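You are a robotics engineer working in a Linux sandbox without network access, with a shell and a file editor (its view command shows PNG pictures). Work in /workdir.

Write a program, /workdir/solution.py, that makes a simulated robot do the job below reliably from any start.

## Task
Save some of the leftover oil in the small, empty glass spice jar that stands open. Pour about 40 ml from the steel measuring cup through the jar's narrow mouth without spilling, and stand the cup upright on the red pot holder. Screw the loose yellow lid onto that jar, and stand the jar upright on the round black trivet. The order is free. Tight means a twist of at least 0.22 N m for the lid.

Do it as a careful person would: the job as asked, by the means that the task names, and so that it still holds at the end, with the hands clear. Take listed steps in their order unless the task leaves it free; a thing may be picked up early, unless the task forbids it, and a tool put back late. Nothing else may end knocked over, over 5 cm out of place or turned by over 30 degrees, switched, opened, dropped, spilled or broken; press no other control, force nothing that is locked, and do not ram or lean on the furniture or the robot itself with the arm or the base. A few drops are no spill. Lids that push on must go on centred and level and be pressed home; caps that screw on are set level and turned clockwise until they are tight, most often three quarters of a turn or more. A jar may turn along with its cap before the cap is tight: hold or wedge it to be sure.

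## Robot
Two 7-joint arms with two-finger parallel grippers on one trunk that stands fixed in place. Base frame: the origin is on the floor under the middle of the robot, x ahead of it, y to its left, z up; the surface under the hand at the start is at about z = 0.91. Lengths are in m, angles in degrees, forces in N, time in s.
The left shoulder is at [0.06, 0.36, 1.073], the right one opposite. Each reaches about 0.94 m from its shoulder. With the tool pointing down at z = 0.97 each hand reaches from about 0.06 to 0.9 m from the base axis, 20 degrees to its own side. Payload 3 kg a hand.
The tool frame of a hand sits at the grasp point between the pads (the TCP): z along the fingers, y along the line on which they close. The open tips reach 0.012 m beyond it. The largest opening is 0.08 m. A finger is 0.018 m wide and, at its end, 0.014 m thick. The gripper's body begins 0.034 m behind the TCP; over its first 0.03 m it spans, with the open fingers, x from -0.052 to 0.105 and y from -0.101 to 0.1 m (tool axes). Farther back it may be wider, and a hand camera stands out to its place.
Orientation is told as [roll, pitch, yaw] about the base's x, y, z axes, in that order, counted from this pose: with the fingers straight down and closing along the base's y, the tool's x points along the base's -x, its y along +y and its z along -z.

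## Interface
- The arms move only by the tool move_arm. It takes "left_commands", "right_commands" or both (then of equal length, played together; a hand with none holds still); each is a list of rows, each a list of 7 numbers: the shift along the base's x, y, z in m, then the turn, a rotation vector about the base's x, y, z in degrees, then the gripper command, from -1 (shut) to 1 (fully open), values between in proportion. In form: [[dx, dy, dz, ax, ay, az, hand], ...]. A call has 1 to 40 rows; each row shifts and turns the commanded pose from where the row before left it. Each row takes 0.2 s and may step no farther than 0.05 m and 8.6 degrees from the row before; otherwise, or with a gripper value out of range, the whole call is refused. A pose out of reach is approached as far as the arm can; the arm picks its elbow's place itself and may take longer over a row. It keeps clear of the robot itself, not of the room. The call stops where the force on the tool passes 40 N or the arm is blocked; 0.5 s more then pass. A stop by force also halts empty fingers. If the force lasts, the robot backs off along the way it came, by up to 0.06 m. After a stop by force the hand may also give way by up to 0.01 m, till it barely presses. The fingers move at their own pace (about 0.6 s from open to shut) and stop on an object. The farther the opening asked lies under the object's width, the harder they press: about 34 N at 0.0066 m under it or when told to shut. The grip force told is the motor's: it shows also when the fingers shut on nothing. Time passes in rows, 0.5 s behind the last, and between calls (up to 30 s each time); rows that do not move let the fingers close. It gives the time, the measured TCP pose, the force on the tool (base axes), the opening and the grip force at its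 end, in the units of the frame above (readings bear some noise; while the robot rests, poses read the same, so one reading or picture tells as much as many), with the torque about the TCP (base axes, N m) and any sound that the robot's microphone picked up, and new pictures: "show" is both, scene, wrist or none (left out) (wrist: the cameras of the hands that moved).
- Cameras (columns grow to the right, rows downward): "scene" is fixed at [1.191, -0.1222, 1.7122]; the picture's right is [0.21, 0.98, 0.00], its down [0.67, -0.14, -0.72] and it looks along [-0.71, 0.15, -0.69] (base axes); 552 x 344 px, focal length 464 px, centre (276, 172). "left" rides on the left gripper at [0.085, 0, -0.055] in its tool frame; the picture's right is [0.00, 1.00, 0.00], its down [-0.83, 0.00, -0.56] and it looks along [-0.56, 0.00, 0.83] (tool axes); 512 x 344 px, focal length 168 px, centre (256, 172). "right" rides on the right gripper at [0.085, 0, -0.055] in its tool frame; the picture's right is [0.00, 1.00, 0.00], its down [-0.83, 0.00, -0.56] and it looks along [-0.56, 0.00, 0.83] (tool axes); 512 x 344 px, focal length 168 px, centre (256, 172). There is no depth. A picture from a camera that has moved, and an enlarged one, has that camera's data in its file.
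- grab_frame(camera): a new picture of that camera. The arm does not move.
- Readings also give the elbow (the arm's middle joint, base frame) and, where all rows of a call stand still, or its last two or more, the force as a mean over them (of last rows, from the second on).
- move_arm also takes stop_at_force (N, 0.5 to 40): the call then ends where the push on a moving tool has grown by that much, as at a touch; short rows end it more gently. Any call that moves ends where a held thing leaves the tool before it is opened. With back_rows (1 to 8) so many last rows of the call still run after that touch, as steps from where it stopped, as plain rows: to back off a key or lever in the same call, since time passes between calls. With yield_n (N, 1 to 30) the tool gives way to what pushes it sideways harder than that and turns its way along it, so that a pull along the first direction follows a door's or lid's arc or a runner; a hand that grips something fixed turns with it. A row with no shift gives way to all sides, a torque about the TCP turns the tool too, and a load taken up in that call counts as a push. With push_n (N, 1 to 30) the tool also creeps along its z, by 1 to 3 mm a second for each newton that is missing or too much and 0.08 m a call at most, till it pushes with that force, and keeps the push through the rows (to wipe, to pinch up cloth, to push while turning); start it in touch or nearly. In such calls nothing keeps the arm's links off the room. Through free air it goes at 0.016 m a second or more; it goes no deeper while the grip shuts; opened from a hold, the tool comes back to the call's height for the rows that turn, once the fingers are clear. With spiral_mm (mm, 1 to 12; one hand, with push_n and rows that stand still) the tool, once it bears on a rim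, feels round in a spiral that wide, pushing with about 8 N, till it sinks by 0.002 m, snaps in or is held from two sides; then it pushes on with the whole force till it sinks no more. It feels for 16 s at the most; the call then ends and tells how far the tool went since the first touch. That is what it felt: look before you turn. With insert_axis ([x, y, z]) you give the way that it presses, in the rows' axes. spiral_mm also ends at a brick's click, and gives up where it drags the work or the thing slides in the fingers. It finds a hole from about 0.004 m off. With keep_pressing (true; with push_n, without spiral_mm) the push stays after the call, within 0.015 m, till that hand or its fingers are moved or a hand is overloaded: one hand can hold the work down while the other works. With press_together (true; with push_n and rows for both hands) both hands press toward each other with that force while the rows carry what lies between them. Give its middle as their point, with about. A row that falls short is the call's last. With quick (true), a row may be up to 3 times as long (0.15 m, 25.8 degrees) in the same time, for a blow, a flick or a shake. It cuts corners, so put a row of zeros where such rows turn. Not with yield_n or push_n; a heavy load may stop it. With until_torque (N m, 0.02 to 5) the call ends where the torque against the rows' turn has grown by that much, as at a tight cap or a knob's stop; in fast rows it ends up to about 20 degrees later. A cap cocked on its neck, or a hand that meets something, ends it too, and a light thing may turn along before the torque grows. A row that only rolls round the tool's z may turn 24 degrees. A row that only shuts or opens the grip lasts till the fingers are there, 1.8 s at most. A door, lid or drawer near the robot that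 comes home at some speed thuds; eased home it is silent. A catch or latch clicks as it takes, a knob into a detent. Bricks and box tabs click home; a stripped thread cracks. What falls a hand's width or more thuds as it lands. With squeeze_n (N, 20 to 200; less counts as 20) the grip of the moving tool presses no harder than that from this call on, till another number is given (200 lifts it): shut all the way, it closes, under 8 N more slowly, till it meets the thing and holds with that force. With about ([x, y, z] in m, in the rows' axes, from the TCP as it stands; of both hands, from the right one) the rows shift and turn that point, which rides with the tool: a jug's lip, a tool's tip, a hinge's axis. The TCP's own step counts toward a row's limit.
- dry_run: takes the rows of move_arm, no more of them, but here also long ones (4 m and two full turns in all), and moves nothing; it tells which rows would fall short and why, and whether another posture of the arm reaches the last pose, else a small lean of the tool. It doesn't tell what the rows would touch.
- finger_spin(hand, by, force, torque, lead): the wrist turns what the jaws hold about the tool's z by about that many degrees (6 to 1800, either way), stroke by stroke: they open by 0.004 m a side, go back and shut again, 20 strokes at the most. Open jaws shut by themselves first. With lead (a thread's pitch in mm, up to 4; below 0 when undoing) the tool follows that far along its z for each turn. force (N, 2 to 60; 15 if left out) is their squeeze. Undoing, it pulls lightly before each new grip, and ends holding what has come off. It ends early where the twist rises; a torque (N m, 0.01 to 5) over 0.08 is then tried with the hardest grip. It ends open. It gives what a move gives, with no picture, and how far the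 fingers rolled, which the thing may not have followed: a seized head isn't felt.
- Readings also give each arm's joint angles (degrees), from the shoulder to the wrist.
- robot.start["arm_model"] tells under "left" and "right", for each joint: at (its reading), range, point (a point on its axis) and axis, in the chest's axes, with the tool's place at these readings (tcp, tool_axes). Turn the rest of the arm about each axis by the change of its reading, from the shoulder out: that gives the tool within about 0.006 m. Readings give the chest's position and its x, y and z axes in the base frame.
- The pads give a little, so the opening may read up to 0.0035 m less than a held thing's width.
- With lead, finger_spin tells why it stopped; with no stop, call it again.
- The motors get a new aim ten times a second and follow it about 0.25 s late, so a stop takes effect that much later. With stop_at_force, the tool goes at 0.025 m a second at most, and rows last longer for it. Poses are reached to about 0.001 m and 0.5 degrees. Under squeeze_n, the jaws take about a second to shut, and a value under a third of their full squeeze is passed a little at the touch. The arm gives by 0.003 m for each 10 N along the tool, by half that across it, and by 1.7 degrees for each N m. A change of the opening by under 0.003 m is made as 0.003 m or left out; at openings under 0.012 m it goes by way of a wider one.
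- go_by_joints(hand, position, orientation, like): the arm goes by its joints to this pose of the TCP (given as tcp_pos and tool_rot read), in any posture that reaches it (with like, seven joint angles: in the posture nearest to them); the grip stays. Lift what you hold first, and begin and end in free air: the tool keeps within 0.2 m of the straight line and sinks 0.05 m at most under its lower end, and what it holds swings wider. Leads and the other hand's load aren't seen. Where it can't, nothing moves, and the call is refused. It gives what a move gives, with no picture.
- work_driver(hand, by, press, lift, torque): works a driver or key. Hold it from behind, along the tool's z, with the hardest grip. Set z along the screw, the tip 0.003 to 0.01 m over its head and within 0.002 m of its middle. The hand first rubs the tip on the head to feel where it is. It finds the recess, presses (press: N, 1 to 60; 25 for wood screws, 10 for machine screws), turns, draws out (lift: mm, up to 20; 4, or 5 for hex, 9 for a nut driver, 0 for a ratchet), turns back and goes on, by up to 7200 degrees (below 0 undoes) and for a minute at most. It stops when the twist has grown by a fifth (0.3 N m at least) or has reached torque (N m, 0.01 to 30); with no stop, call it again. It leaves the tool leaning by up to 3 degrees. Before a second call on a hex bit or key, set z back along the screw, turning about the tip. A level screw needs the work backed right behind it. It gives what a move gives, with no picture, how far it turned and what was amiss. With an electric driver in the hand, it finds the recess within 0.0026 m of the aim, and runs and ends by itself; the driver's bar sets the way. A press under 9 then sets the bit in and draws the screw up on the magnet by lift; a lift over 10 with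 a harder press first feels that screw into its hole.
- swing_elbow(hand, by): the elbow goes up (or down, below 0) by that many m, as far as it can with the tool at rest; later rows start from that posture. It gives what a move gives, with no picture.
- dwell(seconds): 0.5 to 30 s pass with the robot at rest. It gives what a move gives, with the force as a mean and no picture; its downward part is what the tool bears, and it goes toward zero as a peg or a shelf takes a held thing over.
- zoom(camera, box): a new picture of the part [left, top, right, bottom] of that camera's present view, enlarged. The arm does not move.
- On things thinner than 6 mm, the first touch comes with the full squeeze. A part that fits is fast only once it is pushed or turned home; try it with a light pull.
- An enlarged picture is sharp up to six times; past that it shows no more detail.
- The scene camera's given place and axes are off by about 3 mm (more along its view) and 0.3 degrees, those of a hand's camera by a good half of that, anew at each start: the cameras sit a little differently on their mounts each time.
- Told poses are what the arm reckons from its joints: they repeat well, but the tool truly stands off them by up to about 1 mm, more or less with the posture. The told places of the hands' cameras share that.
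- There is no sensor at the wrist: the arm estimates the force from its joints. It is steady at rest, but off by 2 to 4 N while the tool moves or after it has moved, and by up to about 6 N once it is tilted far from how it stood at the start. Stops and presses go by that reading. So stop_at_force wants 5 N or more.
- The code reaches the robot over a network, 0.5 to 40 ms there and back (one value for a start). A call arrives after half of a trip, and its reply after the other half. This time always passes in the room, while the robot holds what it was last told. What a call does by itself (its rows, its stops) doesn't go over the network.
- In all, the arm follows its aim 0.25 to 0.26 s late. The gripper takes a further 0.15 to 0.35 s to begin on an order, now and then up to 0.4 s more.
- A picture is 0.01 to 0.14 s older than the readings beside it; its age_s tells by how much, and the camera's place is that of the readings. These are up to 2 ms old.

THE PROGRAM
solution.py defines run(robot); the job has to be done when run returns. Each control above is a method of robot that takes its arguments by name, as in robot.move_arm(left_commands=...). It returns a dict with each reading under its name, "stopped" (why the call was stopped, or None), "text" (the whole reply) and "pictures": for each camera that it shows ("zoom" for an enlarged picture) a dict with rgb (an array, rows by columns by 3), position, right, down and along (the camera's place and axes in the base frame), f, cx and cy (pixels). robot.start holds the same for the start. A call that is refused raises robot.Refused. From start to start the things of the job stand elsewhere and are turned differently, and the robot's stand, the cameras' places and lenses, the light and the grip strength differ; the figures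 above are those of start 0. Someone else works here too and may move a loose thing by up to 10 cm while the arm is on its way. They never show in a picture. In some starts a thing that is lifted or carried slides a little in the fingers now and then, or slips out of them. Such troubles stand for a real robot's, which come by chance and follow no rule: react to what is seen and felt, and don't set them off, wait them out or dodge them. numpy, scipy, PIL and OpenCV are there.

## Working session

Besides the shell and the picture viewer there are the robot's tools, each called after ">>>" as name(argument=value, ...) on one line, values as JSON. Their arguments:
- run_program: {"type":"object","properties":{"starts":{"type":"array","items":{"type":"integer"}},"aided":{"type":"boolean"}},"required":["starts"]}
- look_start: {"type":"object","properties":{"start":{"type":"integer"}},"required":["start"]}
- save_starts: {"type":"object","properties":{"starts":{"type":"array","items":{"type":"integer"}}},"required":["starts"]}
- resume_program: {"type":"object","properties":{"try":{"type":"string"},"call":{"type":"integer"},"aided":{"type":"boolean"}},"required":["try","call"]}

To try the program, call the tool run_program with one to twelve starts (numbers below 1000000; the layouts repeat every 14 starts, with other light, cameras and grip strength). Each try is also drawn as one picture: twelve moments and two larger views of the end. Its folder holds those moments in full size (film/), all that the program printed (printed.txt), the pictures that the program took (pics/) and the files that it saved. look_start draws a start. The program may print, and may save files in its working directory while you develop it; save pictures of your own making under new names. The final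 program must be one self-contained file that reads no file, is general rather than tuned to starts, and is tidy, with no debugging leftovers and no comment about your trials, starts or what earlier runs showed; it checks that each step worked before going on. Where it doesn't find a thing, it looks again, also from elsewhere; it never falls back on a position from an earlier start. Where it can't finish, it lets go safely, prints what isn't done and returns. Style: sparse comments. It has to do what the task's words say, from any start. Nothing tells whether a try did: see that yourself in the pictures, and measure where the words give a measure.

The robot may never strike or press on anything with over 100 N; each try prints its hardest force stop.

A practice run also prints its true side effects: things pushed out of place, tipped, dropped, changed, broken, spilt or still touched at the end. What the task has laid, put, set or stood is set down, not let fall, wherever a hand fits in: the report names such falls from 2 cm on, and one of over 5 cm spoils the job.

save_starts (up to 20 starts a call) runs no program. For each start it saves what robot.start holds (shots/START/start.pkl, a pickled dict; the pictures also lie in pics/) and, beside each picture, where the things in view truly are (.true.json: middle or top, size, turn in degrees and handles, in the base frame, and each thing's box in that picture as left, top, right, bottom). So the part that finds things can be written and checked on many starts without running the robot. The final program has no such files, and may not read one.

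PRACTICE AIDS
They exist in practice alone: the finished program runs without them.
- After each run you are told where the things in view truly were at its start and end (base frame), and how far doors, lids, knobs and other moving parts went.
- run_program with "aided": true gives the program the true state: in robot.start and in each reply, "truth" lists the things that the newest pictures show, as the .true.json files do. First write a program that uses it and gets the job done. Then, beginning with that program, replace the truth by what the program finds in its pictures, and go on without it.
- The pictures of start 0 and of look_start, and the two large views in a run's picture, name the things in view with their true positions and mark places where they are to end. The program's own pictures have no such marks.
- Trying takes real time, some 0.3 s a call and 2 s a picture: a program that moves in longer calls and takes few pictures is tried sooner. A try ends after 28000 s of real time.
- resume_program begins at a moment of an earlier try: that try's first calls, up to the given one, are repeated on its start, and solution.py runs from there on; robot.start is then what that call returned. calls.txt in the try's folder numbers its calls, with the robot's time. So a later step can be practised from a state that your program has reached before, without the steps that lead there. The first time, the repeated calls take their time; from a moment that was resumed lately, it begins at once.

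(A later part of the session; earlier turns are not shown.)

>>> run_program(starts=[4001,4002,4003,4004,4005,4006,4007,4008,4009,4010,4011,4012])

```text
start 4001: the program ran to its end; ended at 509 s after 281 calls; force stops 0; side effects: none; picture: runs/037_start4001/film.png
truly, at the start (base frame, m): measuring cup middle [0.659, -0.057, 0.936], turned 105.0 degrees; paprika jar middle [0.768, 0.04, 0.96], turned -100.0 degrees; pot holder middle [0.63, -0.29, 0.916], turned 90.0 degrees; trivet top [0.747, 0.253, 0.928], turned 71.0 degrees; lid middle [0.59, -0.43, 1.004], turned 90.0 degrees; lid middle [0.57, 0.12, 0.919], turned 90.0 degrees; oregano jar middle [0.59, -0.43, 0.96], turned 90.0 degrees
truly, at the end (base frame, m): measuring cup middle [0.647, -0.264, 0.947], turned 75.0 degrees; paprika jar middle [0.75, 0.259, 0.978], turned 79.0 degrees; pot holder middle [0.63, -0.29, 0.916], turned 90.0 degrees; trivet top [0.747, 0.253, 0.928], turned 71.0 degrees; pepper mill middle [0.53, -0.65, 1.0], turned 90.0 degrees; lid middle [0.59, -0.43, 1.004], turned 90.0 degrees; salt shaker middle [0.58, -0.57, 0.954], turned 90.0 degrees; oregano jar middle [0.59, -0.43, 0.96], turned 90.0 degrees
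truly, parts that move: heat dial turns from 0 (shut) to 180 (open) degrees: 0 at the start, 0 to 0 on the way, 0 at the end; kitchen timer's dial turns from 0 (shut) to 355 (open) degrees: 0 at the start, 0 to 0 on the way, 0 at the end
The jar holds about 42 ml.
The lid is turned on with about 0.35 N m.
Done.

start 4002: the program ran to its end; ended at 499 s after 276 calls; force stops 0; side effects: none; picture: runs/037_start4002/film.png
truly, at the start (base frame, m): measuring cup middle [0.74, -0.129, 0.936], turned -126.0 degrees; paprika jar middle [0.787, 0.09, 0.96], turned 98.0 degrees; pot holder middle [0.63, -0.34, 0.916], turned 90.0 degrees; trivet top [0.669, 0.244, 0.928], turned -8.0 degrees; lid middle [0.59, -0.48, 1.004], turned 90.0 degrees; oregano jar middle [0.59, -0.48, 0.96], turned 90.0 degrees
truly, at the end (base frame, m): measuring cup middle [0.643, -0.312, 0.947], turned 75.0 degrees; paprika jar middle [0.67, 0.243, 0.978], turned -94.0 degrees; pot holder middle [0.63, -0.34, 0.916], turned 90.0 degrees; trivet top [0.669, 0.244, 0.928], turned -8.0 degrees; lid middle [0.59, -0.48, 1.004], turned 90.0 degrees; lid middle [0.55, -0.8, 1.087], turned 90.0 degrees; pepper mill middle [0.53, -0.7, 1.0], turned 90.0 degrees; oregano jar middle [0.59, -0.48, 0.96], turned 90.0 degrees; salt shaker middle [0.58, -0.62, 0.954], turned 90.0 degrees
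truly, parts that move: heat dial turns from 0 (shut) to 180 (open) degrees: 0 at the start, 0 to 0 on the way, 0 at the end; kitchen timer's dial turns from 0 (shut) to 355 (open) degrees: 0 at the start, 0 to 0 on the way, 0 at the end
The jar holds about 42 ml.
The lid is turned on with about 0.53 N m.
Done.

start 4003: the program ran to its end; ended at 444 s after 241 calls; force stops 0; side effects: none; picture: runs/037_start4003/film.png
truly, at the start (base frame, m): measuring cup middle [0.485, -0.022, 0.936], turned -90.0 degrees; paprika jar middle [0.629, 0.002, 0.96], turned 162.0 degrees; pot holder middle [0.63, -0.29, 0.916], turned 90.0 degrees; trivet top [0.786, 0.239, 0.928], turned -107.0 degrees; lid middle [0.59, -0.43, 1.004], turned 90.0 degrees; oregano jar middle [0.59, -0.43, 0.96], turned 90.0 degrees; lid middle [0.57, 0.12, 0.919], turned 90.0 degrees; trivet middle [0.786, 0.239, 0.919], turned -107.0 degrees; salt shaker middle [0.58, -0.57, 0.954], turned 90.0 degrees; glass lid middle [0.815, -0.52, 0.949], turned 115.0 degrees
truly, at the end (base frame, m): measuring cup middle [0.644, -0.256, 0.947], turned 75.0 degrees; paprika jar middle [0.779, 0.241, 0.978], turned 8.0 degrees; pot holder middle [0.63, -0.29, 0.916], turned 90.0 degrees; trivet top [0.786, 0.239, 0.928], turned -107.0 degrees; pepper mill middle [0.53, -0.65, 1.0], turned 90.0 degrees; lid middle [0.59, -0.43, 1.004], turned 90.0 degrees; salt shaker middle [0.58, -0.57, 0.954], turned 90.0 degrees; oregano jar middle [0.59, -0.43, 0.96], turned 90.0 degrees
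truly, parts that move: heat dial turns from 0 (shut) to 180 (open) degrees: 0 at the start, 0 to 0 on the way, 0 at the end; kitchen timer's dial turns from 0 (shut) to 355 (open) degrees: 0 at the start, 0 to 0 on the way, 0 at the end
The jar holds about 39 ml.
The lid is turned on with about 0.51 N m.
Done.

start 4004: the program ran to its end; ended at 471 s after 249 calls; force stops 0; side effects: none; picture: runs/037_start4004/film.png
truly, at the start (base frame, m): measuring cup middle [0.466, -0.008, 0.936], turned -79.0 degrees; paprika jar middle [0.683, 0.045, 0.96], turned 35.0 degrees; pot holder middle [0.484, -0.272, 0.916], turned -13.0 degrees; trivet top [0.718, 0.281, 0.928], turned 23.0 degrees; lid middle [0.52, 0.12, 0.919], turned 90.0 degrees; lid middle [0.54, -0.43, 1.004], turned 90.0 degrees; trivet middle [0.718, 0.281, 0.919], turned 23.0 degrees; oregano jar middle [0.54, -0.43, 0.96], turned 90.0 degrees
truly, at the end (base frame, m): measuring cup middle [0.481, -0.254, 0.947], turned 76.0 degrees; paprika jar middle [0.72, 0.286, 0.978], turned -146.0 degrees; pot holder middle [0.484, -0.272, 0.916], turned -13.0 degrees; lid middle [0.5, -0.75, 1.087], turned 90.0 degrees; lid middle [0.54, -0.43, 1.004], turned 90.0 degrees; pepper mill middle [0.48, -0.65, 1.0], turned 90.0 degrees; salt shaker middle [0.53, -0.57, 0.954], turned 90.0 degrees; oregano jar middle [0.54, -0.43, 0.96], turned 90.0 degrees; hot sauce bottle middle [0.5, -0.75, 1.001], turned 90.0 degrees
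truly, parts that move: heat dial turns from 0 (shut) to 180 (open) degrees: 0 at the start, 0 to 0 on the way, 0 at the end; kitchen timer's dial turns from 0 (shut) to 355 (open) degrees: 0 at the start, 0 to 0 on the way, 0 at the end
The jar holds about 39 ml.
The lid is turned on with about 0.38 N m.
Done.

start 4005: the program ran to its end; ended at 497 s after 270 calls; force stops 0; side effects: none; picture: runs/037_start4005/film.png
truly, at the start (base frame, m): measuring cup middle [0.679, -0.052, 0.936], turned 1.0 degrees; paprika jar middle [0.525, 0.224, 0.96], turned -126.0 degrees; pot holder middle [0.58, -0.29, 0.916], turned 90.0 degrees; trivet top [0.754, 0.271, 0.928], turned 148.0 degrees; lid middle [0.52, 0.12, 0.919], turned 90.0 degrees
truly, at the end (base frame, m): measuring cup middle [0.597, -0.259, 0.947], turned 75.0 degrees; paprika jar middle [0.756, 0.268, 0.978], turned 48.0 degrees; pot holder middle [0.58, -0.29, 0.916], turned 90.0 degrees; trivet top [0.754, 0.271, 0.928], turned 148.0 degrees; lid middle [0.5, -0.75, 1.087], turned 90.0 degrees; lid middle [0.54, -0.43, 1.004], turned 90.0 degrees; pepper mill middle [0.48, -0.65, 1.0], turned 90.0 degrees; salt shaker middle [0.53, -0.57, 0.954], turned 90.0 degrees; oregano jar middle [0.54, -0.43, 0.96], turned 90.0 degrees; hot sauce bottle middle [0.5, -0.75, 1.001], turned 90.0 degrees
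truly, parts that move: heat dial turns from 0 (shut) to 180 (open) degrees: 0 at the start, 0 to 0 on the way, 0 at the end; kitchen timer's dial turns from 0 (shut) to 355 (open) degrees: 0 at the start, 0 to 0 on the way, 0 at the end
The jar holds about 40 ml.
The lid is turned on with about 0.62 N m.
Done.

start 4006: the program ran to its end; ended at 439 s after 241 calls; force stops 0; side effects: none; picture: runs/037_start4006/film.png
truly, at the start (base frame, m): measuring cup middle [0.684, -0.072, 0.936], turned -105.0 degrees; paprika jar middle [0.439, -0.032, 0.96], turned 164.0 degrees; pot holder middle [0.58, -0.34, 0.916], turned 90.0 degrees; trivet top [0.703, 0.206, 0.928], turned -98.0 degrees; lid middle [0.54, -0.48, 1.004], turned 90.0 degrees; lid middle [0.52, 0.07, 0.919], turned 90.0 degrees; oregano jar middle [0.54, -0.48, 0.96], turned 90.0 degrees
truly, at the end (base frame, m): measuring cup middle [0.595, -0.31, 0.947], turned 75.0 degrees; paprika jar middle [0.705, 0.205, 0.978], turned -4.0 degrees; pot holder middle [0.58, -0.34, 0.916], turned 90.0 degrees; trivet top [0.703, 0.206, 0.928], turned -98.0 degrees; lid middle [0.54, -0.48, 1.004], turned 90.0 degrees; pepper mill middle [0.48, -0.7, 1.0], turned 90.0 degrees; oregano jar middle [0.54, -0.48, 0.96], turned 90.0 degrees; salt shaker middle [0.53, -0.62, 0.954], turned 90.0 degrees
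truly, parts that move: heat dial turns from 0 (shut) to 180 (open) degrees: 0 at the start, 0 to 0 on the way, 0 at the end; kitchen timer's dial turns from 0 (shut) to 355 (open) degrees: 0 at the start, 0 to 0 on the way, 0 at the end
The jar holds about 40 ml.
The lid is turned on with about 0.65 N m.
Done.

start 4007: the program ran to its end; ended at 505 s after 272 calls; force stops 0; side effects: none; picture: runs/037_start4007/film.png
truly, at the start (base frame, m): measuring cup middle [0.406, 0.008, 0.936], turned 162.0 degrees; paprika jar middle [0.386, 0.151, 0.96], turned 133.0 degrees; pot holder middle [0.484, -0.213, 0.916], turned -17.0 degrees; trivet top [0.629, 0.232, 0.928], turned -59.0 degrees; trivet middle [0.629, 0.232, 0.919], turned -59.0 degrees; lid middle [0.49, -0.43, 1.004], turned 90.0 degrees
truly, at the end (base frame, m): measuring cup middle [0.484, -0.196, 0.947], turned 75.0 degrees; paprika jar middle [0.631, 0.235, 0.978], turned -42.0 degrees; pot holder middle [0.484, -0.213, 0.916], turned -17.0 degrees; trivet top [0.629, 0.232, 0.928], turned -59.0 degrees; lid middle [0.45, -0.75, 1.087], turned 90.0 degrees; lid middle [0.49, -0.43, 1.004], turned 90.0 degrees; pepper mill middle [0.43, -0.65, 1.0], turned 90.0 degrees; salt shaker middle [0.48, -0.57, 0.954], turned 90.0 degrees; oregano jar middle [0.49, -0.43, 0.96], turned 90.0 degrees; hot sauce bottle middle [0.45, -0.75, 1.001], turned 90.0 degrees
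truly, parts that move: heat dial turns from 0 (shut) to 180 (open) degrees: 0 at the start, 0 to 0 on the way, 0 at the end; kitchen timer's dial turns from 0 (shut) to 355 (open) degrees: 0 at the start, 0 to 0 on the way, 0 at the end
The jar holds about 40 ml.
The lid is turned on with about 0.54 N m.
Done.

start 4008: the program ran to its end; ended at 434 s after 239 calls; force stops 0; side effects: none; picture: runs/037_start4008/film.png
truly, at the start (base frame, m): measuring cup middle [0.442, 0.011, 0.936], turned 46.0 degrees; paprika jar middle [0.57, 0.062, 0.96], turned 164.0 degrees; pot holder middle [0.53, -0.24, 0.916], turned 90.0 degrees; trivet top [0.563, 0.347, 0.928], turned -110.0 degrees; trivet middle [0.563, 0.347, 0.919], turned -110.0 degrees; lid middle [0.47, 0.17, 0.919], turned 90.0 degrees; lid middle [0.49, -0.38, 1.004], turned 90.0 degrees
truly, at the end (base frame, m): measuring cup middle [0.544, -0.211, 0.947], turned 75.0 degrees; paprika jar middle [0.563, 0.344, 0.978], turned -11.0 degrees; pot holder middle [0.53, -0.24, 0.916], turned 90.0 degrees; trivet top [0.563, 0.347, 0.928], turned -110.0 degrees; pepper mill middle [0.43, -0.6, 1.0], turned 90.0 degrees; lid middle [0.49, -0.38, 1.004], turned 90.0 degrees; salt shaker middle [0.48, -0.52, 0.954], turned 90.0 degrees; lid middle [0.563, 0.344, 1.022], turned 101.0 degrees; oregano jar middle [0.49, -0.38, 0.96], turned 90.0 degrees
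truly, parts that move: heat dial turns from 0 (shut) to 180 (open) degrees: 0 at the start, 0 to 0 on the way, 0 at the end; kitchen timer's dial turns from 0 (shut) to 355 (open) degrees: 0 at the start, 0 to 0 on the way, 0 at the end
The jar holds about 39 ml.
The lid is turned on with about 0.62 N m.
Done.

start 4009: the program ran to its end; ended at 498 s after 275 calls; force stops 0; side effects: none; picture: runs/037_start4009/film.png
truly, at the start (base frame, m): measuring cup middle [0.603, -0.022, 0.936], turned -140.0 degrees; paprika jar middle [0.794, 0.037, 0.96], turned -113.0 degrees; pot holder middle [0.63, -0.29, 0.916], turned 90.0 degrees; trivet top [0.729, 0.235, 0.928], turned -14.0 degrees; lid middle [0.57, 0.12, 0.919], turned 90.0 degrees; trivet middle [0.729, 0.235, 0.919], turned -14.0 degrees; lid middle [0.59, -0.43, 1.004], turned 90.0 degrees
truly, at the end (base frame, m): measuring cup middle [0.644, -0.262, 0.947], turned 75.0 degrees; paprika jar middle [0.731, 0.235, 0.978], turned 26.0 degrees; pot holder middle [0.63, -0.29, 0.916], turned 90.0 degrees; trivet top [0.729, 0.235, 0.928], turned -13.0 degrees; pepper mill middle [0.53, -0.65, 1.0], turned 90.0 degrees; lid middle [0.59, -0.43, 1.004], turned 90.0 degrees; salt shaker middle [0.58, -0.57, 0.954], turned 90.0 degrees; oregano jar middle [0.59, -0.43, 0.96], turned 90.0 degrees
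truly, parts that move: heat dial turns from 0 (shut) to 180 (open) degrees: 0 at the start, 0 to 0 on the way, 0 at the end; kitchen timer's dial turns from 0 (shut) to 355 (open) degrees: 0 at the start, 0 to 0 on the way, 0 at the end
The jar holds about 40 ml.
The lid is turned on with about 0.54 N m.
Done.

start 4010: the program ran to its end; ended at 495 s after 269 calls; force stops 0; side effects: none; picture: runs/037_start4010/film.png
truly, at the start (base frame, m): measuring cup middle [0.455, -0.063, 0.936], turned -36.0 degrees; paprika jar middle [0.717, 0.169, 0.96], turned 18.0 degrees; pot holder middle [0.58, -0.29, 0.916], turned 90.0 degrees; trivet top [0.49, 0.274, 0.928], turned -156.0 degrees; lid middle [0.54, -0.43, 1.004], turned 90.0 degrees; trivet middle [0.49, 0.274, 0.919], turned -156.0 degrees; oregano jar middle [0.54, -0.43, 0.96], turned 90.0 degrees; lid middle [0.52, 0.12, 0.919], turned 90.0 degrees
truly, at the end (base frame, m): measuring cup middle [0.596, -0.263, 0.947], turned 75.0 degrees; paprika jar middle [0.494, 0.278, 0.978], turned -162.0 degrees; pot holder middle [0.58, -0.29, 0.916], turned 90.0 degrees; trivet top [0.49, 0.274, 0.928], turned -156.0 degrees; lid middle [0.5, -0.75, 1.087], turned 90.0 degrees; lid middle [0.54, -0.43, 1.004], turned 90.0 degrees; pepper mill middle [0.48, -0.65, 1.0], turned 90.0 degrees; lid middle [0.494, 0.278, 1.022], turned 130.0 degrees; salt shaker middle [0.53, -0.57, 0.954], turned 90.0 degrees; oregano jar middle [0.54, -0.43, 0.96], turned 90.0 degrees; hot sauce bottle middle [0.5, -0.75, 1.001], turned 90.0 degrees
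truly, parts that move: kitchen timer's dial turns from 0 (shut) to 355 (open) degrees: 0 at the start, 0 to 0 on the way, 0 at the end; heat dial turns from 0 (shut) to 180 (open) degrees: 0 at the start, 0 to 0 on the way, 0 at the end
The jar holds about 40 ml.
The lid is turned on with about 0.66 N m.
Done.

start 4011: the program ran to its end; ended at 473 s after 247 calls; force stops 0; side effects: none; picture: runs/037_start4011/film.png
truly, at the start (base frame, m): measuring cup middle [0.551, -0.08, 0.936], turned -68.0 degrees; paprika jar middle [0.699, -0.009, 0.96], turned -30.0 degrees; pot holder middle [0.63, -0.29, 0.916], turned 90.0 degrees; trivet top [0.798, 0.217, 0.928], turned 83.0 degrees; lid middle [0.57, 0.12, 0.919], turned 90.0 degrees; lid middle [0.59, -0.43, 1.004], turned 90.0 degrees
truly, at the end (base frame, m): measuring cup middle [0.645, -0.262, 0.947], turned 75.0 degrees; paprika jar middle [0.776, 0.221, 0.978], turned 123.0 degrees; pot holder middle [0.63, -0.29, 0.916], turned 90.0 degrees; trivet top [0.798, 0.217, 0.928], turned 83.0 degrees; pepper mill middle [0.53, -0.65, 1.0], turned 90.0 degrees; lid middle [0.59, -0.43, 1.004], turned 90.0 degrees; salt shaker middle [0.58, -0.57, 0.954], turned 90.0 degrees; oregano jar middle [0.59, -0.43, 0.96], turned 90.0 degrees
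truly, parts that move: heat dial turns from 0 (shut) to 180 (open) degrees: 0 at the start, 0 to 0 on the way, 0 at the end; kitchen timer's dial turns from 0 (shut) to 355 (open) degrees: 0 at the start, 0 to 0 on the way, 0 at the end
The jar holds about 40 ml.
The lid is turned on with about 0.55 N m.
Done.

start 4012: the program ran to its end; ended at 428 s after 240 calls; force stops 0; side effects: none; picture: runs/037_start4012/film.png
truly, at the start (base frame, m): measuring cup middle [0.487, -0.132, 0.936], turned 3.0 degrees; paprika jar middle [0.564, 0.04, 0.96], turned -96.0 degrees; pot holder middle [0.58, -0.29, 0.916], turned 90.0 degrees; trivet top [0.623, 0.274, 0.928], turned 152.0 degrees; lid middle [0.54, -0.43, 1.004], turned 90.0 degrees; trivet middle [0.623, 0.274, 0.919], turned 152.0 degrees; lid middle [0.52, 0.12, 0.919], turned 90.0 degrees; oregano jar middle [0.54, -0.43, 0.96], turned 90.0 degrees
truly, at the end (base frame, m): measuring cup middle [0.595, -0.262, 0.947], turned 75.0 degrees; paprika jar middle [0.625, 0.274, 0.978], turned 93.0 degrees; pot holder middle [0.58, -0.29, 0.916], turned 90.0 degrees; trivet top [0.623, 0.274, 0.928], turned 152.0 degrees; lid middle [0.5, -0.75, 1.087], turned 90.0 degrees; lid middle [0.54, -0.43, 1.004], turned 90.0 degrees; pepper mill middle [0.48, -0.65, 1.0], turned 90.0 degrees; salt shaker middle [0.53, -0.57, 0.954], turned 90.0 degrees; oregano jar middle [0.54, -0.43, 0.96], turned 90.0 degrees; hot sauce bottle middle [0.5, -0.75, 1.001], turned 90.0 degrees
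truly, parts that move: heat dial turns from 0 (shut) to 180 (open) degrees: 0 at the start, 0 to 0 on the way, 0 at the end; kitchen timer's dial turns from 0 (shut) to 355 (open) degrees: 0 at the start, 0 to 0 on the way, 0 at the end
The jar holds about 40 ml.
The lid is turned on with about 0.70 N m.
Done.
```

>>> run_program(starts=[51013,51014,51015,51016,51017,51018,51019,51020,51021,51022,51023,51024])

```text
start 51013: the program ran to its end; ended at 492 s after 269 calls; force stops 0; side effects: none; picture: runs/038_start51013/film.png
truly, at the start (base frame, m): measuring cup middle [0.659, -0.057, 0.936], turned 105.0 degrees; paprika jar middle [0.768, 0.04, 0.96], turned -100.0 degrees; pot holder middle [0.63, -0.29, 0.916], turned 90.0 degrees; trivet top [0.747, 0.253, 0.928], turned 71.0 degrees; lid middle [0.59, -0.43, 1.004], turned 90.0 degrees; oregano jar middle [0.59, -0.43, 0.96], turned 90.0 degrees; lid middle [0.57, 0.12, 0.919], turned 90.0 degrees
truly, at the end (base frame, m): measuring cup middle [0.645, -0.263, 0.947], turned 75.0 degrees; paprika jar middle [0.747, 0.25, 0.978], turned 79.0 degrees; pot holder middle [0.63, -0.29, 0.916], turned 90.0 degrees; trivet top [0.747, 0.253, 0.928], turned 71.0 degrees; lid middle [0.55, -0.75, 1.087], turned 90.0 degrees; pepper mill middle [0.53, -0.65, 1.0], turned 90.0 degrees; lid middle [0.59, -0.43, 1.004], turned 90.0 degrees; salt shaker middle [0.58, -0.57, 0.954], turned 90.0 degrees; oregano jar middle [0.59, -0.43, 0.96], turned 90.0 degrees
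truly, parts that move: heat dial turns from 0 (shut) to 180 (open) degrees: 0 at the start, 0 to 0 on the way, 0 at the end; kitchen timer's dial turns from 0 (shut) to 355 (open) degrees: 0 at the start, 0 to 0 on the way, 0 at the end
The jar holds about 41 ml.
The lid is turned on with about 0.51 N m.
Done.

start 51014: the program ran to its end; ended at 496 s after 275 calls; force stops 0; side effects: none; picture: runs/038_start51014/film.png
truly, at the start (base frame, m): measuring cup middle [0.74, -0.129, 0.936], turned -126.0 degrees; paprika jar middle [0.787, 0.09, 0.96], turned 98.0 degrees; pot holder middle [0.63, -0.34, 0.916], turned 90.0 degrees; trivet top [0.669, 0.244, 0.928], turned -8.0 degrees; lid middle [0.59, -0.48, 1.004], turned 90.0 degrees; lid middle [0.57, 0.07, 0.919], turned 90.0 degrees; trivet middle [0.669, 0.244, 0.919], turned -8.0 degrees; oregano jar middle [0.59, -0.48, 0.96], turned 90.0 degrees
truly, at the end (base frame, m): measuring cup middle [0.647, -0.312, 0.947], turned 75.0 degrees; paprika jar middle [0.668, 0.241, 0.978], turned -80.0 degrees; pot holder middle [0.63, -0.34, 0.916], turned 90.0 degrees; trivet top [0.669, 0.244, 0.928], turned -8.0 degrees; lid middle [0.59, -0.48, 1.004], turned 90.0 degrees; pepper mill middle [0.53, -0.7, 1.0], turned 90.0 degrees; oregano jar middle [0.59, -0.48, 0.96], turned 90.0 degrees; salt shaker middle [0.58, -0.62, 0.954], turned 90.0 degrees
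truly, parts that move: heat dial turns from 0 (shut) to 180 (open) degrees: 0 at the start, 0 to 0 on the way, 0 at the end; kitchen timer's dial turns from 0 (shut) to 355 (open) degrees: 0 at the start, 0 to 0 on the way, 0 at the end
The jar holds about 40 ml.
The lid is turned on with about 0.47 N m.
Done.

start 51015: the program ran to its end; ended at 446 s after 239 calls; force stops 0; side effects: none; picture: runs/038_start51015/film.png
truly, at the start (base frame, m): measuring cup middle [0.485, -0.022, 0.936], turned -90.0 degrees; paprika jar middle [0.629, 0.002, 0.96], turned 162.0 degrees; pot holder middle [0.63, -0.29, 0.916], turned 90.0 degrees; trivet top [0.786, 0.239, 0.928], turned -107.0 degrees; lid middle [0.57, 0.12, 0.919], turned 90.0 degrees; lid middle [0.59, -0.43, 1.004], turned 90.0 degrees
truly, at the end (base frame, m): measuring cup middle [0.646, -0.261, 0.947], turned 75.0 degrees; paprika jar middle [0.783, 0.242, 0.978], turned -12.0 degrees; pot holder middle [0.63, -0.29, 0.916], turned 90.0 degrees; trivet top [0.786, 0.239, 0.928], turned -107.0 degrees; pepper mill middle [0.53, -0.65, 1.0], turned 90.0 degrees; lid middle [0.59, -0.43, 1.004], turned 90.0 degrees; salt shaker middle [0.58, -0.57, 0.954], turned 90.0 degrees; oregano jar middle [0.59, -0.43, 0.96], turned 90.0 degrees
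truly, parts that move: heat dial turns from 0 (shut) to 180 (open) degrees: 0 at the start, 0 to 0 on the way, 0 at the end; kitchen timer's dial turns from 0 (shut) to 355 (open) degrees: 0 at the start, 0 to 0 on the way, 0 at the end
The jar holds about 40 ml.
The lid is turned on with about 0.67 N m.
Done.

start 51016: the program ran to its end; ended at 472 s after 249 calls; force stops 0; side effects: none; picture: runs/038_start51016/film.png
truly, at the start (base frame, m): measuring cup middle [0.466, -0.007, 0.936], turned -79.0 degrees; paprika jar middle [0.683, 0.045, 0.96], turned 35.0 degrees; pot holder middle [0.484, -0.272, 0.916], turned -13.0 degrees; trivet top [0.718, 0.281, 0.928], turned 23.0 degrees; lid middle [0.54, -0.43, 1.004], turned 90.0 degrees; lid middle [0.52, 0.12, 0.919], turned 90.0 degrees; oregano jar middle [0.54, -0.43, 0.96], turned 90.0 degrees
truly, at the end (base frame, m): measuring cup middle [0.485, -0.257, 0.947], turned 72.0 degrees; paprika jar middle [0.723, 0.281, 0.978], turned -132.0 degrees; pot holder middle [0.484, -0.272, 0.916], turned -13.0 degrees; trivet top [0.718, 0.281, 0.928], turned 23.0 degrees; lid middle [0.54, -0.43, 1.004], turned 90.0 degrees; pepper mill middle [0.48, -0.65, 1.0], turned 90.0 degrees; salt shaker middle [0.53, -0.57, 0.954], turned 90.0 degrees; oregano jar middle [0.54, -0.43, 0.96], turned 90.0 degrees
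truly, parts that move: heat dial turns from 0 (shut) to 180 (open) degrees: 0 at the start, 0 to 0 on the way, 0 at the end; kitchen timer's dial turns from 0 (shut) to 355 (open) degrees: 0 at the start, 0 to 0 on the way, 0 at the end
The jar holds about 42 ml.
The lid is turned on with about 0.53 N m.
Done.

start 51017: the program ran to its end; ended at 495 s after 267 calls; force stops 0; side effects: none; picture: runs/038_start51017/film.png
truly, at the start (base frame, m): measuring cup middle [0.679, -0.052, 0.936], turned 1.0 degrees; paprika jar middle [0.525, 0.224, 0.96], turned -126.0 degrees; pot holder middle [0.58, -0.29, 0.916], turned 90.0 degrees; trivet top [0.754, 0.271, 0.928], turned 148.0 degrees; lid middle [0.52, 0.12, 0.919], turned 90.0 degrees; lid middle [0.54, -0.43, 1.004], turned 90.0 degrees
truly, at the end (base frame, m): measuring cup middle [0.598, -0.26, 0.947], turned 75.0 degrees; paprika jar middle [0.757, 0.271, 0.978], turned 48.0 degrees; pot holder middle [0.58, -0.29, 0.916], turned 90.0 degrees; lid middle [0.5, -0.75, 1.087], turned 90.0 degrees; lid middle [0.54, -0.43, 1.004], turned 90.0 degrees; pepper mill middle [0.48, -0.65, 1.0], turned 90.0 degrees; salt shaker middle [0.53, -0.57, 0.954], turned 90.0 degrees; oregano jar middle [0.54, -0.43, 0.96], turned 90.0 degrees; hot sauce bottle middle [0.5, -0.75, 1.001], turned 90.0 degrees
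truly, parts that move: heat dial turns from 0 (shut) to 180 (open) degrees: 0 at the start, 0 to 0 on the way, 0 at the end; kitchen timer's dial turns from 0 (shut) to 355 (open) degrees: 0 at the start, 0 to 0 on the way, 0 at the end
The jar holds about 40 ml.
The lid is turned on with about 0.64 N m.
Done.

start 51018: the program ran to its end; ended at 447 s after 242 calls; force stops 0; side effects: none; picture: runs/038_start51018/film.png
truly, at the start (base frame, m): measuring cup middle [0.684, -0.072, 0.936], turned -105.0 degrees; paprika jar middle [0.439, -0.032, 0.96], turned 164.0 degrees; pot holder middle [0.58, -0.34, 0.916], turned 90.0 degrees; trivet top [0.703, 0.206, 0.928], turned -98.0 degrees; lid middle [0.54, -0.48, 1.004], turned 90.0 degrees; oregano jar middle [0.54, -0.48, 0.96], turned 90.0 degrees; lid middle [0.52, 0.07, 0.919], turned 90.0 degrees
truly, at the end (base frame, m): measuring cup middle [0.597, -0.311, 0.947], turned 75.0 degrees; paprika jar middle [0.707, 0.207, 0.978], turned 18.0 degrees; pot holder middle [0.58, -0.34, 0.916], turned 90.0 degrees; trivet top [0.703, 0.206, 0.928], turned -98.0 degrees; lid middle [0.54, -0.48, 1.004], turned 90.0 degrees; lid middle [0.5, -0.8, 1.087], turned 90.0 degrees; pepper mill middle [0.48, -0.7, 1.0], turned 90.0 degrees; oregano jar middle [0.54, -0.48, 0.96], turned 90.0 degrees; salt shaker middle [0.53, -0.62, 0.954], turned 90.0 degrees
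truly, parts that move: heat dial turns from 0 (shut) to 180 (open) degrees: 0 at the start, 0 to 0 on the way, 0 at the end; kitchen timer's dial turns from 0 (shut) to 355 (open) degrees: 0 at the start, 0 to 0 on the way, 0 at the end
The jar holds about 41 ml.
The lid is turned on with about 0.51 N m.
Done.

start 51019: the program ran to its end; ended at 515 s after 271 calls; force stops 0; side effects: none; picture: runs/038_start51019/film.png
truly, at the start (base frame, m): measuring cup middle [0.406, 0.008, 0.936], turned 162.0 degrees; paprika jar middle [0.386, 0.151, 0.96], turned 133.0 degrees; pot holder middle [0.484, -0.213, 0.916], turned -17.0 degrees; trivet top [0.629, 0.232, 0.928], turned -59.0 degrees; trivet middle [0.629, 0.232, 0.919], turned -59.0 degrees; lid middle [0.47, 0.12, 0.919], turned 90.0 degrees; bamboo chopping board middle [0.621, 0.622, 0.915], turned 93.0 degrees; lid middle [0.49, -0.43, 1.004], turned 90.0 degrees
truly, at the end (base frame, m): measuring cup middle [0.486, -0.194, 0.947], turned 75.0 degrees; paprika jar middle [0.63, 0.232, 0.978], turned -34.0 degrees; pot holder middle [0.484, -0.213, 0.916], turned -17.0 degrees; trivet top [0.629, 0.232, 0.928], turned -59.0 degrees; lid middle [0.49, -0.43, 1.004], turned 90.0 degrees; pepper mill middle [0.43, -0.65, 1.0], turned 90.0 degrees; salt shaker middle [0.48, -0.57, 0.954], turned 90.0 degrees; oregano jar middle [0.49, -0.43, 0.96], turned 90.0 degrees; hot sauce bottle middle [0.45, -0.75, 1.001], turned 90.0 degrees
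truly, parts that move: heat dial turns from 0 (shut) to 180 (open) degrees: 0 at the start, 0 to 0 on the way, 0 at the end; kitchen timer's dial turns from 0 (shut) to 355 (open) degrees: 0 at the start, 0 to 0 on the way, 0 at the end
The jar holds about 38 ml.
The lid is turned on with about 0.53 N m.
Done.

start 51020: the program ran to its end; ended at 443 s after 243 calls; force stops 0; side effects: none; picture: runs/038_start51020/film.png
truly, at the start (base frame, m): measuring cup middle [0.442, 0.011, 0.936], turned 46.0 degrees; paprika jar middle [0.57, 0.062, 0.96], turned 164.0 degrees; pot holder middle [0.53, -0.24, 0.916], turned 90.0 degrees; trivet top [0.563, 0.347, 0.928], turned -110.0 degrees; trivet middle [0.563, 0.347, 0.919], turned -110.0 degrees; lid middle [0.47, 0.17, 0.919], turned 90.0 degrees; lid middle [0.49, -0.38, 1.004], turned 90.0 degrees
truly, at the end (base frame, m): measuring cup middle [0.548, -0.213, 0.947], turned 75.0 degrees; paprika jar middle [0.566, 0.35, 0.978], turned -11.0 degrees; pot holder middle [0.53, -0.24, 0.916], turned 90.0 degrees; trivet top [0.563, 0.347, 0.928], turned -110.0 degrees; pepper mill middle [0.43, -0.6, 1.0], turned 90.0 degrees; lid middle [0.49, -0.38, 1.004], turned 90.0 degrees; salt shaker middle [0.48, -0.52, 0.954], turned 90.0 degrees; hot sauce bottle middle [0.45, -0.7, 1.001], turned 90.0 degrees; lid middle [0.566, 0.35, 1.022], turned 100.0 degrees; oregano jar middle [0.49, -0.38, 0.96], turned 90.0 degrees
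truly, parts that move: heat dial turns from 0 (shut) to 180 (open) degrees: 0 at the start, 0 to 0 on the way, 0 at the end; kitchen timer's dial turns from 0 (shut) to 355 (open) degrees: 0 at the start, 0 to 0 on the way, 0 at the end
The jar holds about 39 ml.
The lid is turned on with about 0.59 N m.
Done.

start 51021: the program ran to its end; ended at 516 s after 298 calls; force stops 0; side effects: none; picture: runs/038_start51021/film.png
truly, at the start (base frame, m): measuring cup middle [0.603, -0.022, 0.936], turned -140.0 degrees; paprika jar middle [0.794, 0.037, 0.96], turned -113.0 degrees; pot holder middle [0.63, -0.29, 0.916], turned 90.0 degrees; trivet top [0.729, 0.235, 0.928], turned -14.0 degrees; lid middle [0.57, 0.12, 0.919], turned 90.0 degrees; lid middle [0.59, -0.43, 1.004], turned 90.0 degrees; oregano jar middle [0.59, -0.43, 0.96], turned 90.0 degrees
truly, at the end (base frame, m): measuring cup middle [0.645, -0.262, 0.947], turned 75.0 degrees; paprika jar middle [0.731, 0.235, 0.978], turned 67.0 degrees; pot holder middle [0.63, -0.29, 0.916], turned 90.0 degrees; trivet top [0.729, 0.235, 0.928], turned -14.0 degrees; pepper mill middle [0.53, -0.65, 1.0], turned 90.0 degrees; lid middle [0.59, -0.43, 1.004], turned 90.0 degrees; salt shaker middle [0.58, -0.57, 0.954], turned 90.0 degrees; oregano jar middle [0.59, -0.43, 0.96], turned 90.0 degrees
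truly, parts that move: heat dial turns from 0 (shut) to 180 (open) degrees: 0 at the start, 0 to 0 on the way, 0 at the end; kitchen timer's dial turns from 0 (shut) to 355 (open) degrees: 0 at the start, 0 to 0 on the way, 0 at the end
The jar holds about 39 ml.
The lid is turned on with about 0.46 N m.
Done.

start 51022: the program ran to its end; ended at 500 s after 275 calls; force stops 0; side effects: none; picture: runs/038_start51022/film.png
truly, at the start (base frame, m): measuring cup middle [0.455, -0.063, 0.936], turned -36.0 degrees; paprika jar middle [0.717, 0.169, 0.96], turned 18.0 degrees; pot holder middle [0.58, -0.29, 0.916], turned 90.0 degrees; trivet top [0.49, 0.274, 0.928], turned -156.0 degrees; trivet middle [0.49, 0.274, 0.919], turned -156.0 degrees; lid middle [0.54, -0.43, 1.004], turned 90.0 degrees
truly, at the end (base frame, m): measuring cup middle [0.597, -0.258, 0.947], turned 75.0 degrees; paprika jar middle [0.495, 0.271, 0.978], turned -179.0 degrees; pot holder middle [0.58, -0.29, 0.916], turned 90.0 degrees; trivet top [0.49, 0.274, 0.928], turned -156.0 degrees; lid middle [0.54, -0.43, 1.004], turned 90.0 degrees; pepper mill middle [0.48, -0.65, 1.0], turned 90.0 degrees; lid middle [0.495, 0.271, 1.022], turned 112.0 degrees; salt shaker middle [0.53, -0.57, 0.954], turned 90.0 degrees; oregano jar middle [0.54, -0.43, 0.96], turned 90.0 degrees
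truly, parts that move: kitchen timer's dial turns from 0 (shut) to 355 (open) degrees: 0 at the start, 0 to 0 on the way, 0 at the end; heat dial turns from 0 (shut) to 180 (open) degrees: 0 at the start, 0 to 0 on the way, 0 at the end
The jar holds about 40 ml.
The lid is turned on with about 0.56 N m.
Done.

start 51023: the program ran to its end; ended at 468 s after 245 calls; force stops 0; side effects: none; picture: runs/038_start51023/film.png
truly, at the start (base frame, m): measuring cup middle [0.551, -0.08, 0.936], turned -68.0 degrees; paprika jar middle [0.699, -0.009, 0.96], turned -30.0 degrees; pot holder middle [0.63, -0.29, 0.916], turned 90.0 degrees; trivet top [0.798, 0.217, 0.928], turned 83.0 degrees; lid middle [0.59, -0.43, 1.004], turned 90.0 degrees; oregano jar middle [0.59, -0.43, 0.96], turned 90.0 degrees; lid middle [0.57, 0.12, 0.919], turned 90.0 degrees
truly, at the end (base frame, m): measuring cup middle [0.644, -0.262, 0.947], turned 75.0 degrees; paprika jar middle [0.776, 0.229, 0.978], turned 166.0 degrees; pot holder middle [0.63, -0.29, 0.916], turned 90.0 degrees; trivet top [0.798, 0.217, 0.928], turned 83.0 degrees; pepper mill middle [0.53, -0.65, 1.0], turned 90.0 degrees; lid middle [0.59, -0.43, 1.004], turned 90.0 degrees; salt shaker middle [0.58, -0.57, 0.954], turned 90.0 degrees; oregano jar middle [0.59, -0.43, 0.96], turned 90.0 degrees
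truly, parts that move: heat dial turns from 0 (shut) to 180 (open) degrees: 0 at the start, 0 to 0 on the way, 0 at the end; kitchen timer's dial turns from 0 (shut) to 355 (open) degrees: 0 at the start, 0 to 0 on the way, 0 at the end
The jar holds about 40 ml.
The lid is turned on with about 0.56 N m.
Done.

start 51024: the program ran to its end; ended at 424 s after 240 calls; force stops 0; side effects: none; picture: runs/038_start51024/film.png
truly, at the start (base frame, m): measuring cup middle [0.487, -0.132, 0.936], turned 3.0 degrees; paprika jar middle [0.564, 0.04, 0.96], turned -96.0 degrees; pot holder middle [0.58, -0.29, 0.916], turned 90.0 degrees; trivet top [0.623, 0.274, 0.928], turned 152.0 degrees; trivet middle [0.623, 0.274, 0.919], turned 152.0 degrees; lid middle [0.54, -0.43, 1.004], turned 90.0 degrees; lid middle [0.52, 0.12, 0.919], turned 90.0 degrees
truly, at the end (base frame, m): measuring cup middle [0.595, -0.261, 0.947], turned 75.0 degrees; paprika jar middle [0.623, 0.271, 0.978], turned 102.0 degrees; pot holder middle [0.58, -0.29, 0.916], turned 90.0 degrees; trivet top [0.623, 0.274, 0.928], turned 152.0 degrees; lid middle [0.5, -0.75, 1.087], turned 90.0 degrees; lid middle [0.54, -0.43, 1.004], turned 90.0 degrees; pepper mill middle [0.48, -0.65, 1.0], turned 90.0 degrees; salt shaker middle [0.53, -0.57, 0.954], turned 90.0 degrees; oregano jar middle [0.54, -0.43, 0.96], turned 90.0 degrees
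truly, parts that move: heat dial turns from 0 (shut) to 180 (open) degrees: 0 at the start, 0 to 0 on the way, 0 at the end; kitchen timer's dial turns from 0 (shut) to 355 (open) degrees: 0 at the start, 0 to 0 on the way, 0 at the end
The jar holds about 39 ml.
The lid is turned on with about 0.51 N m.
Done.
```

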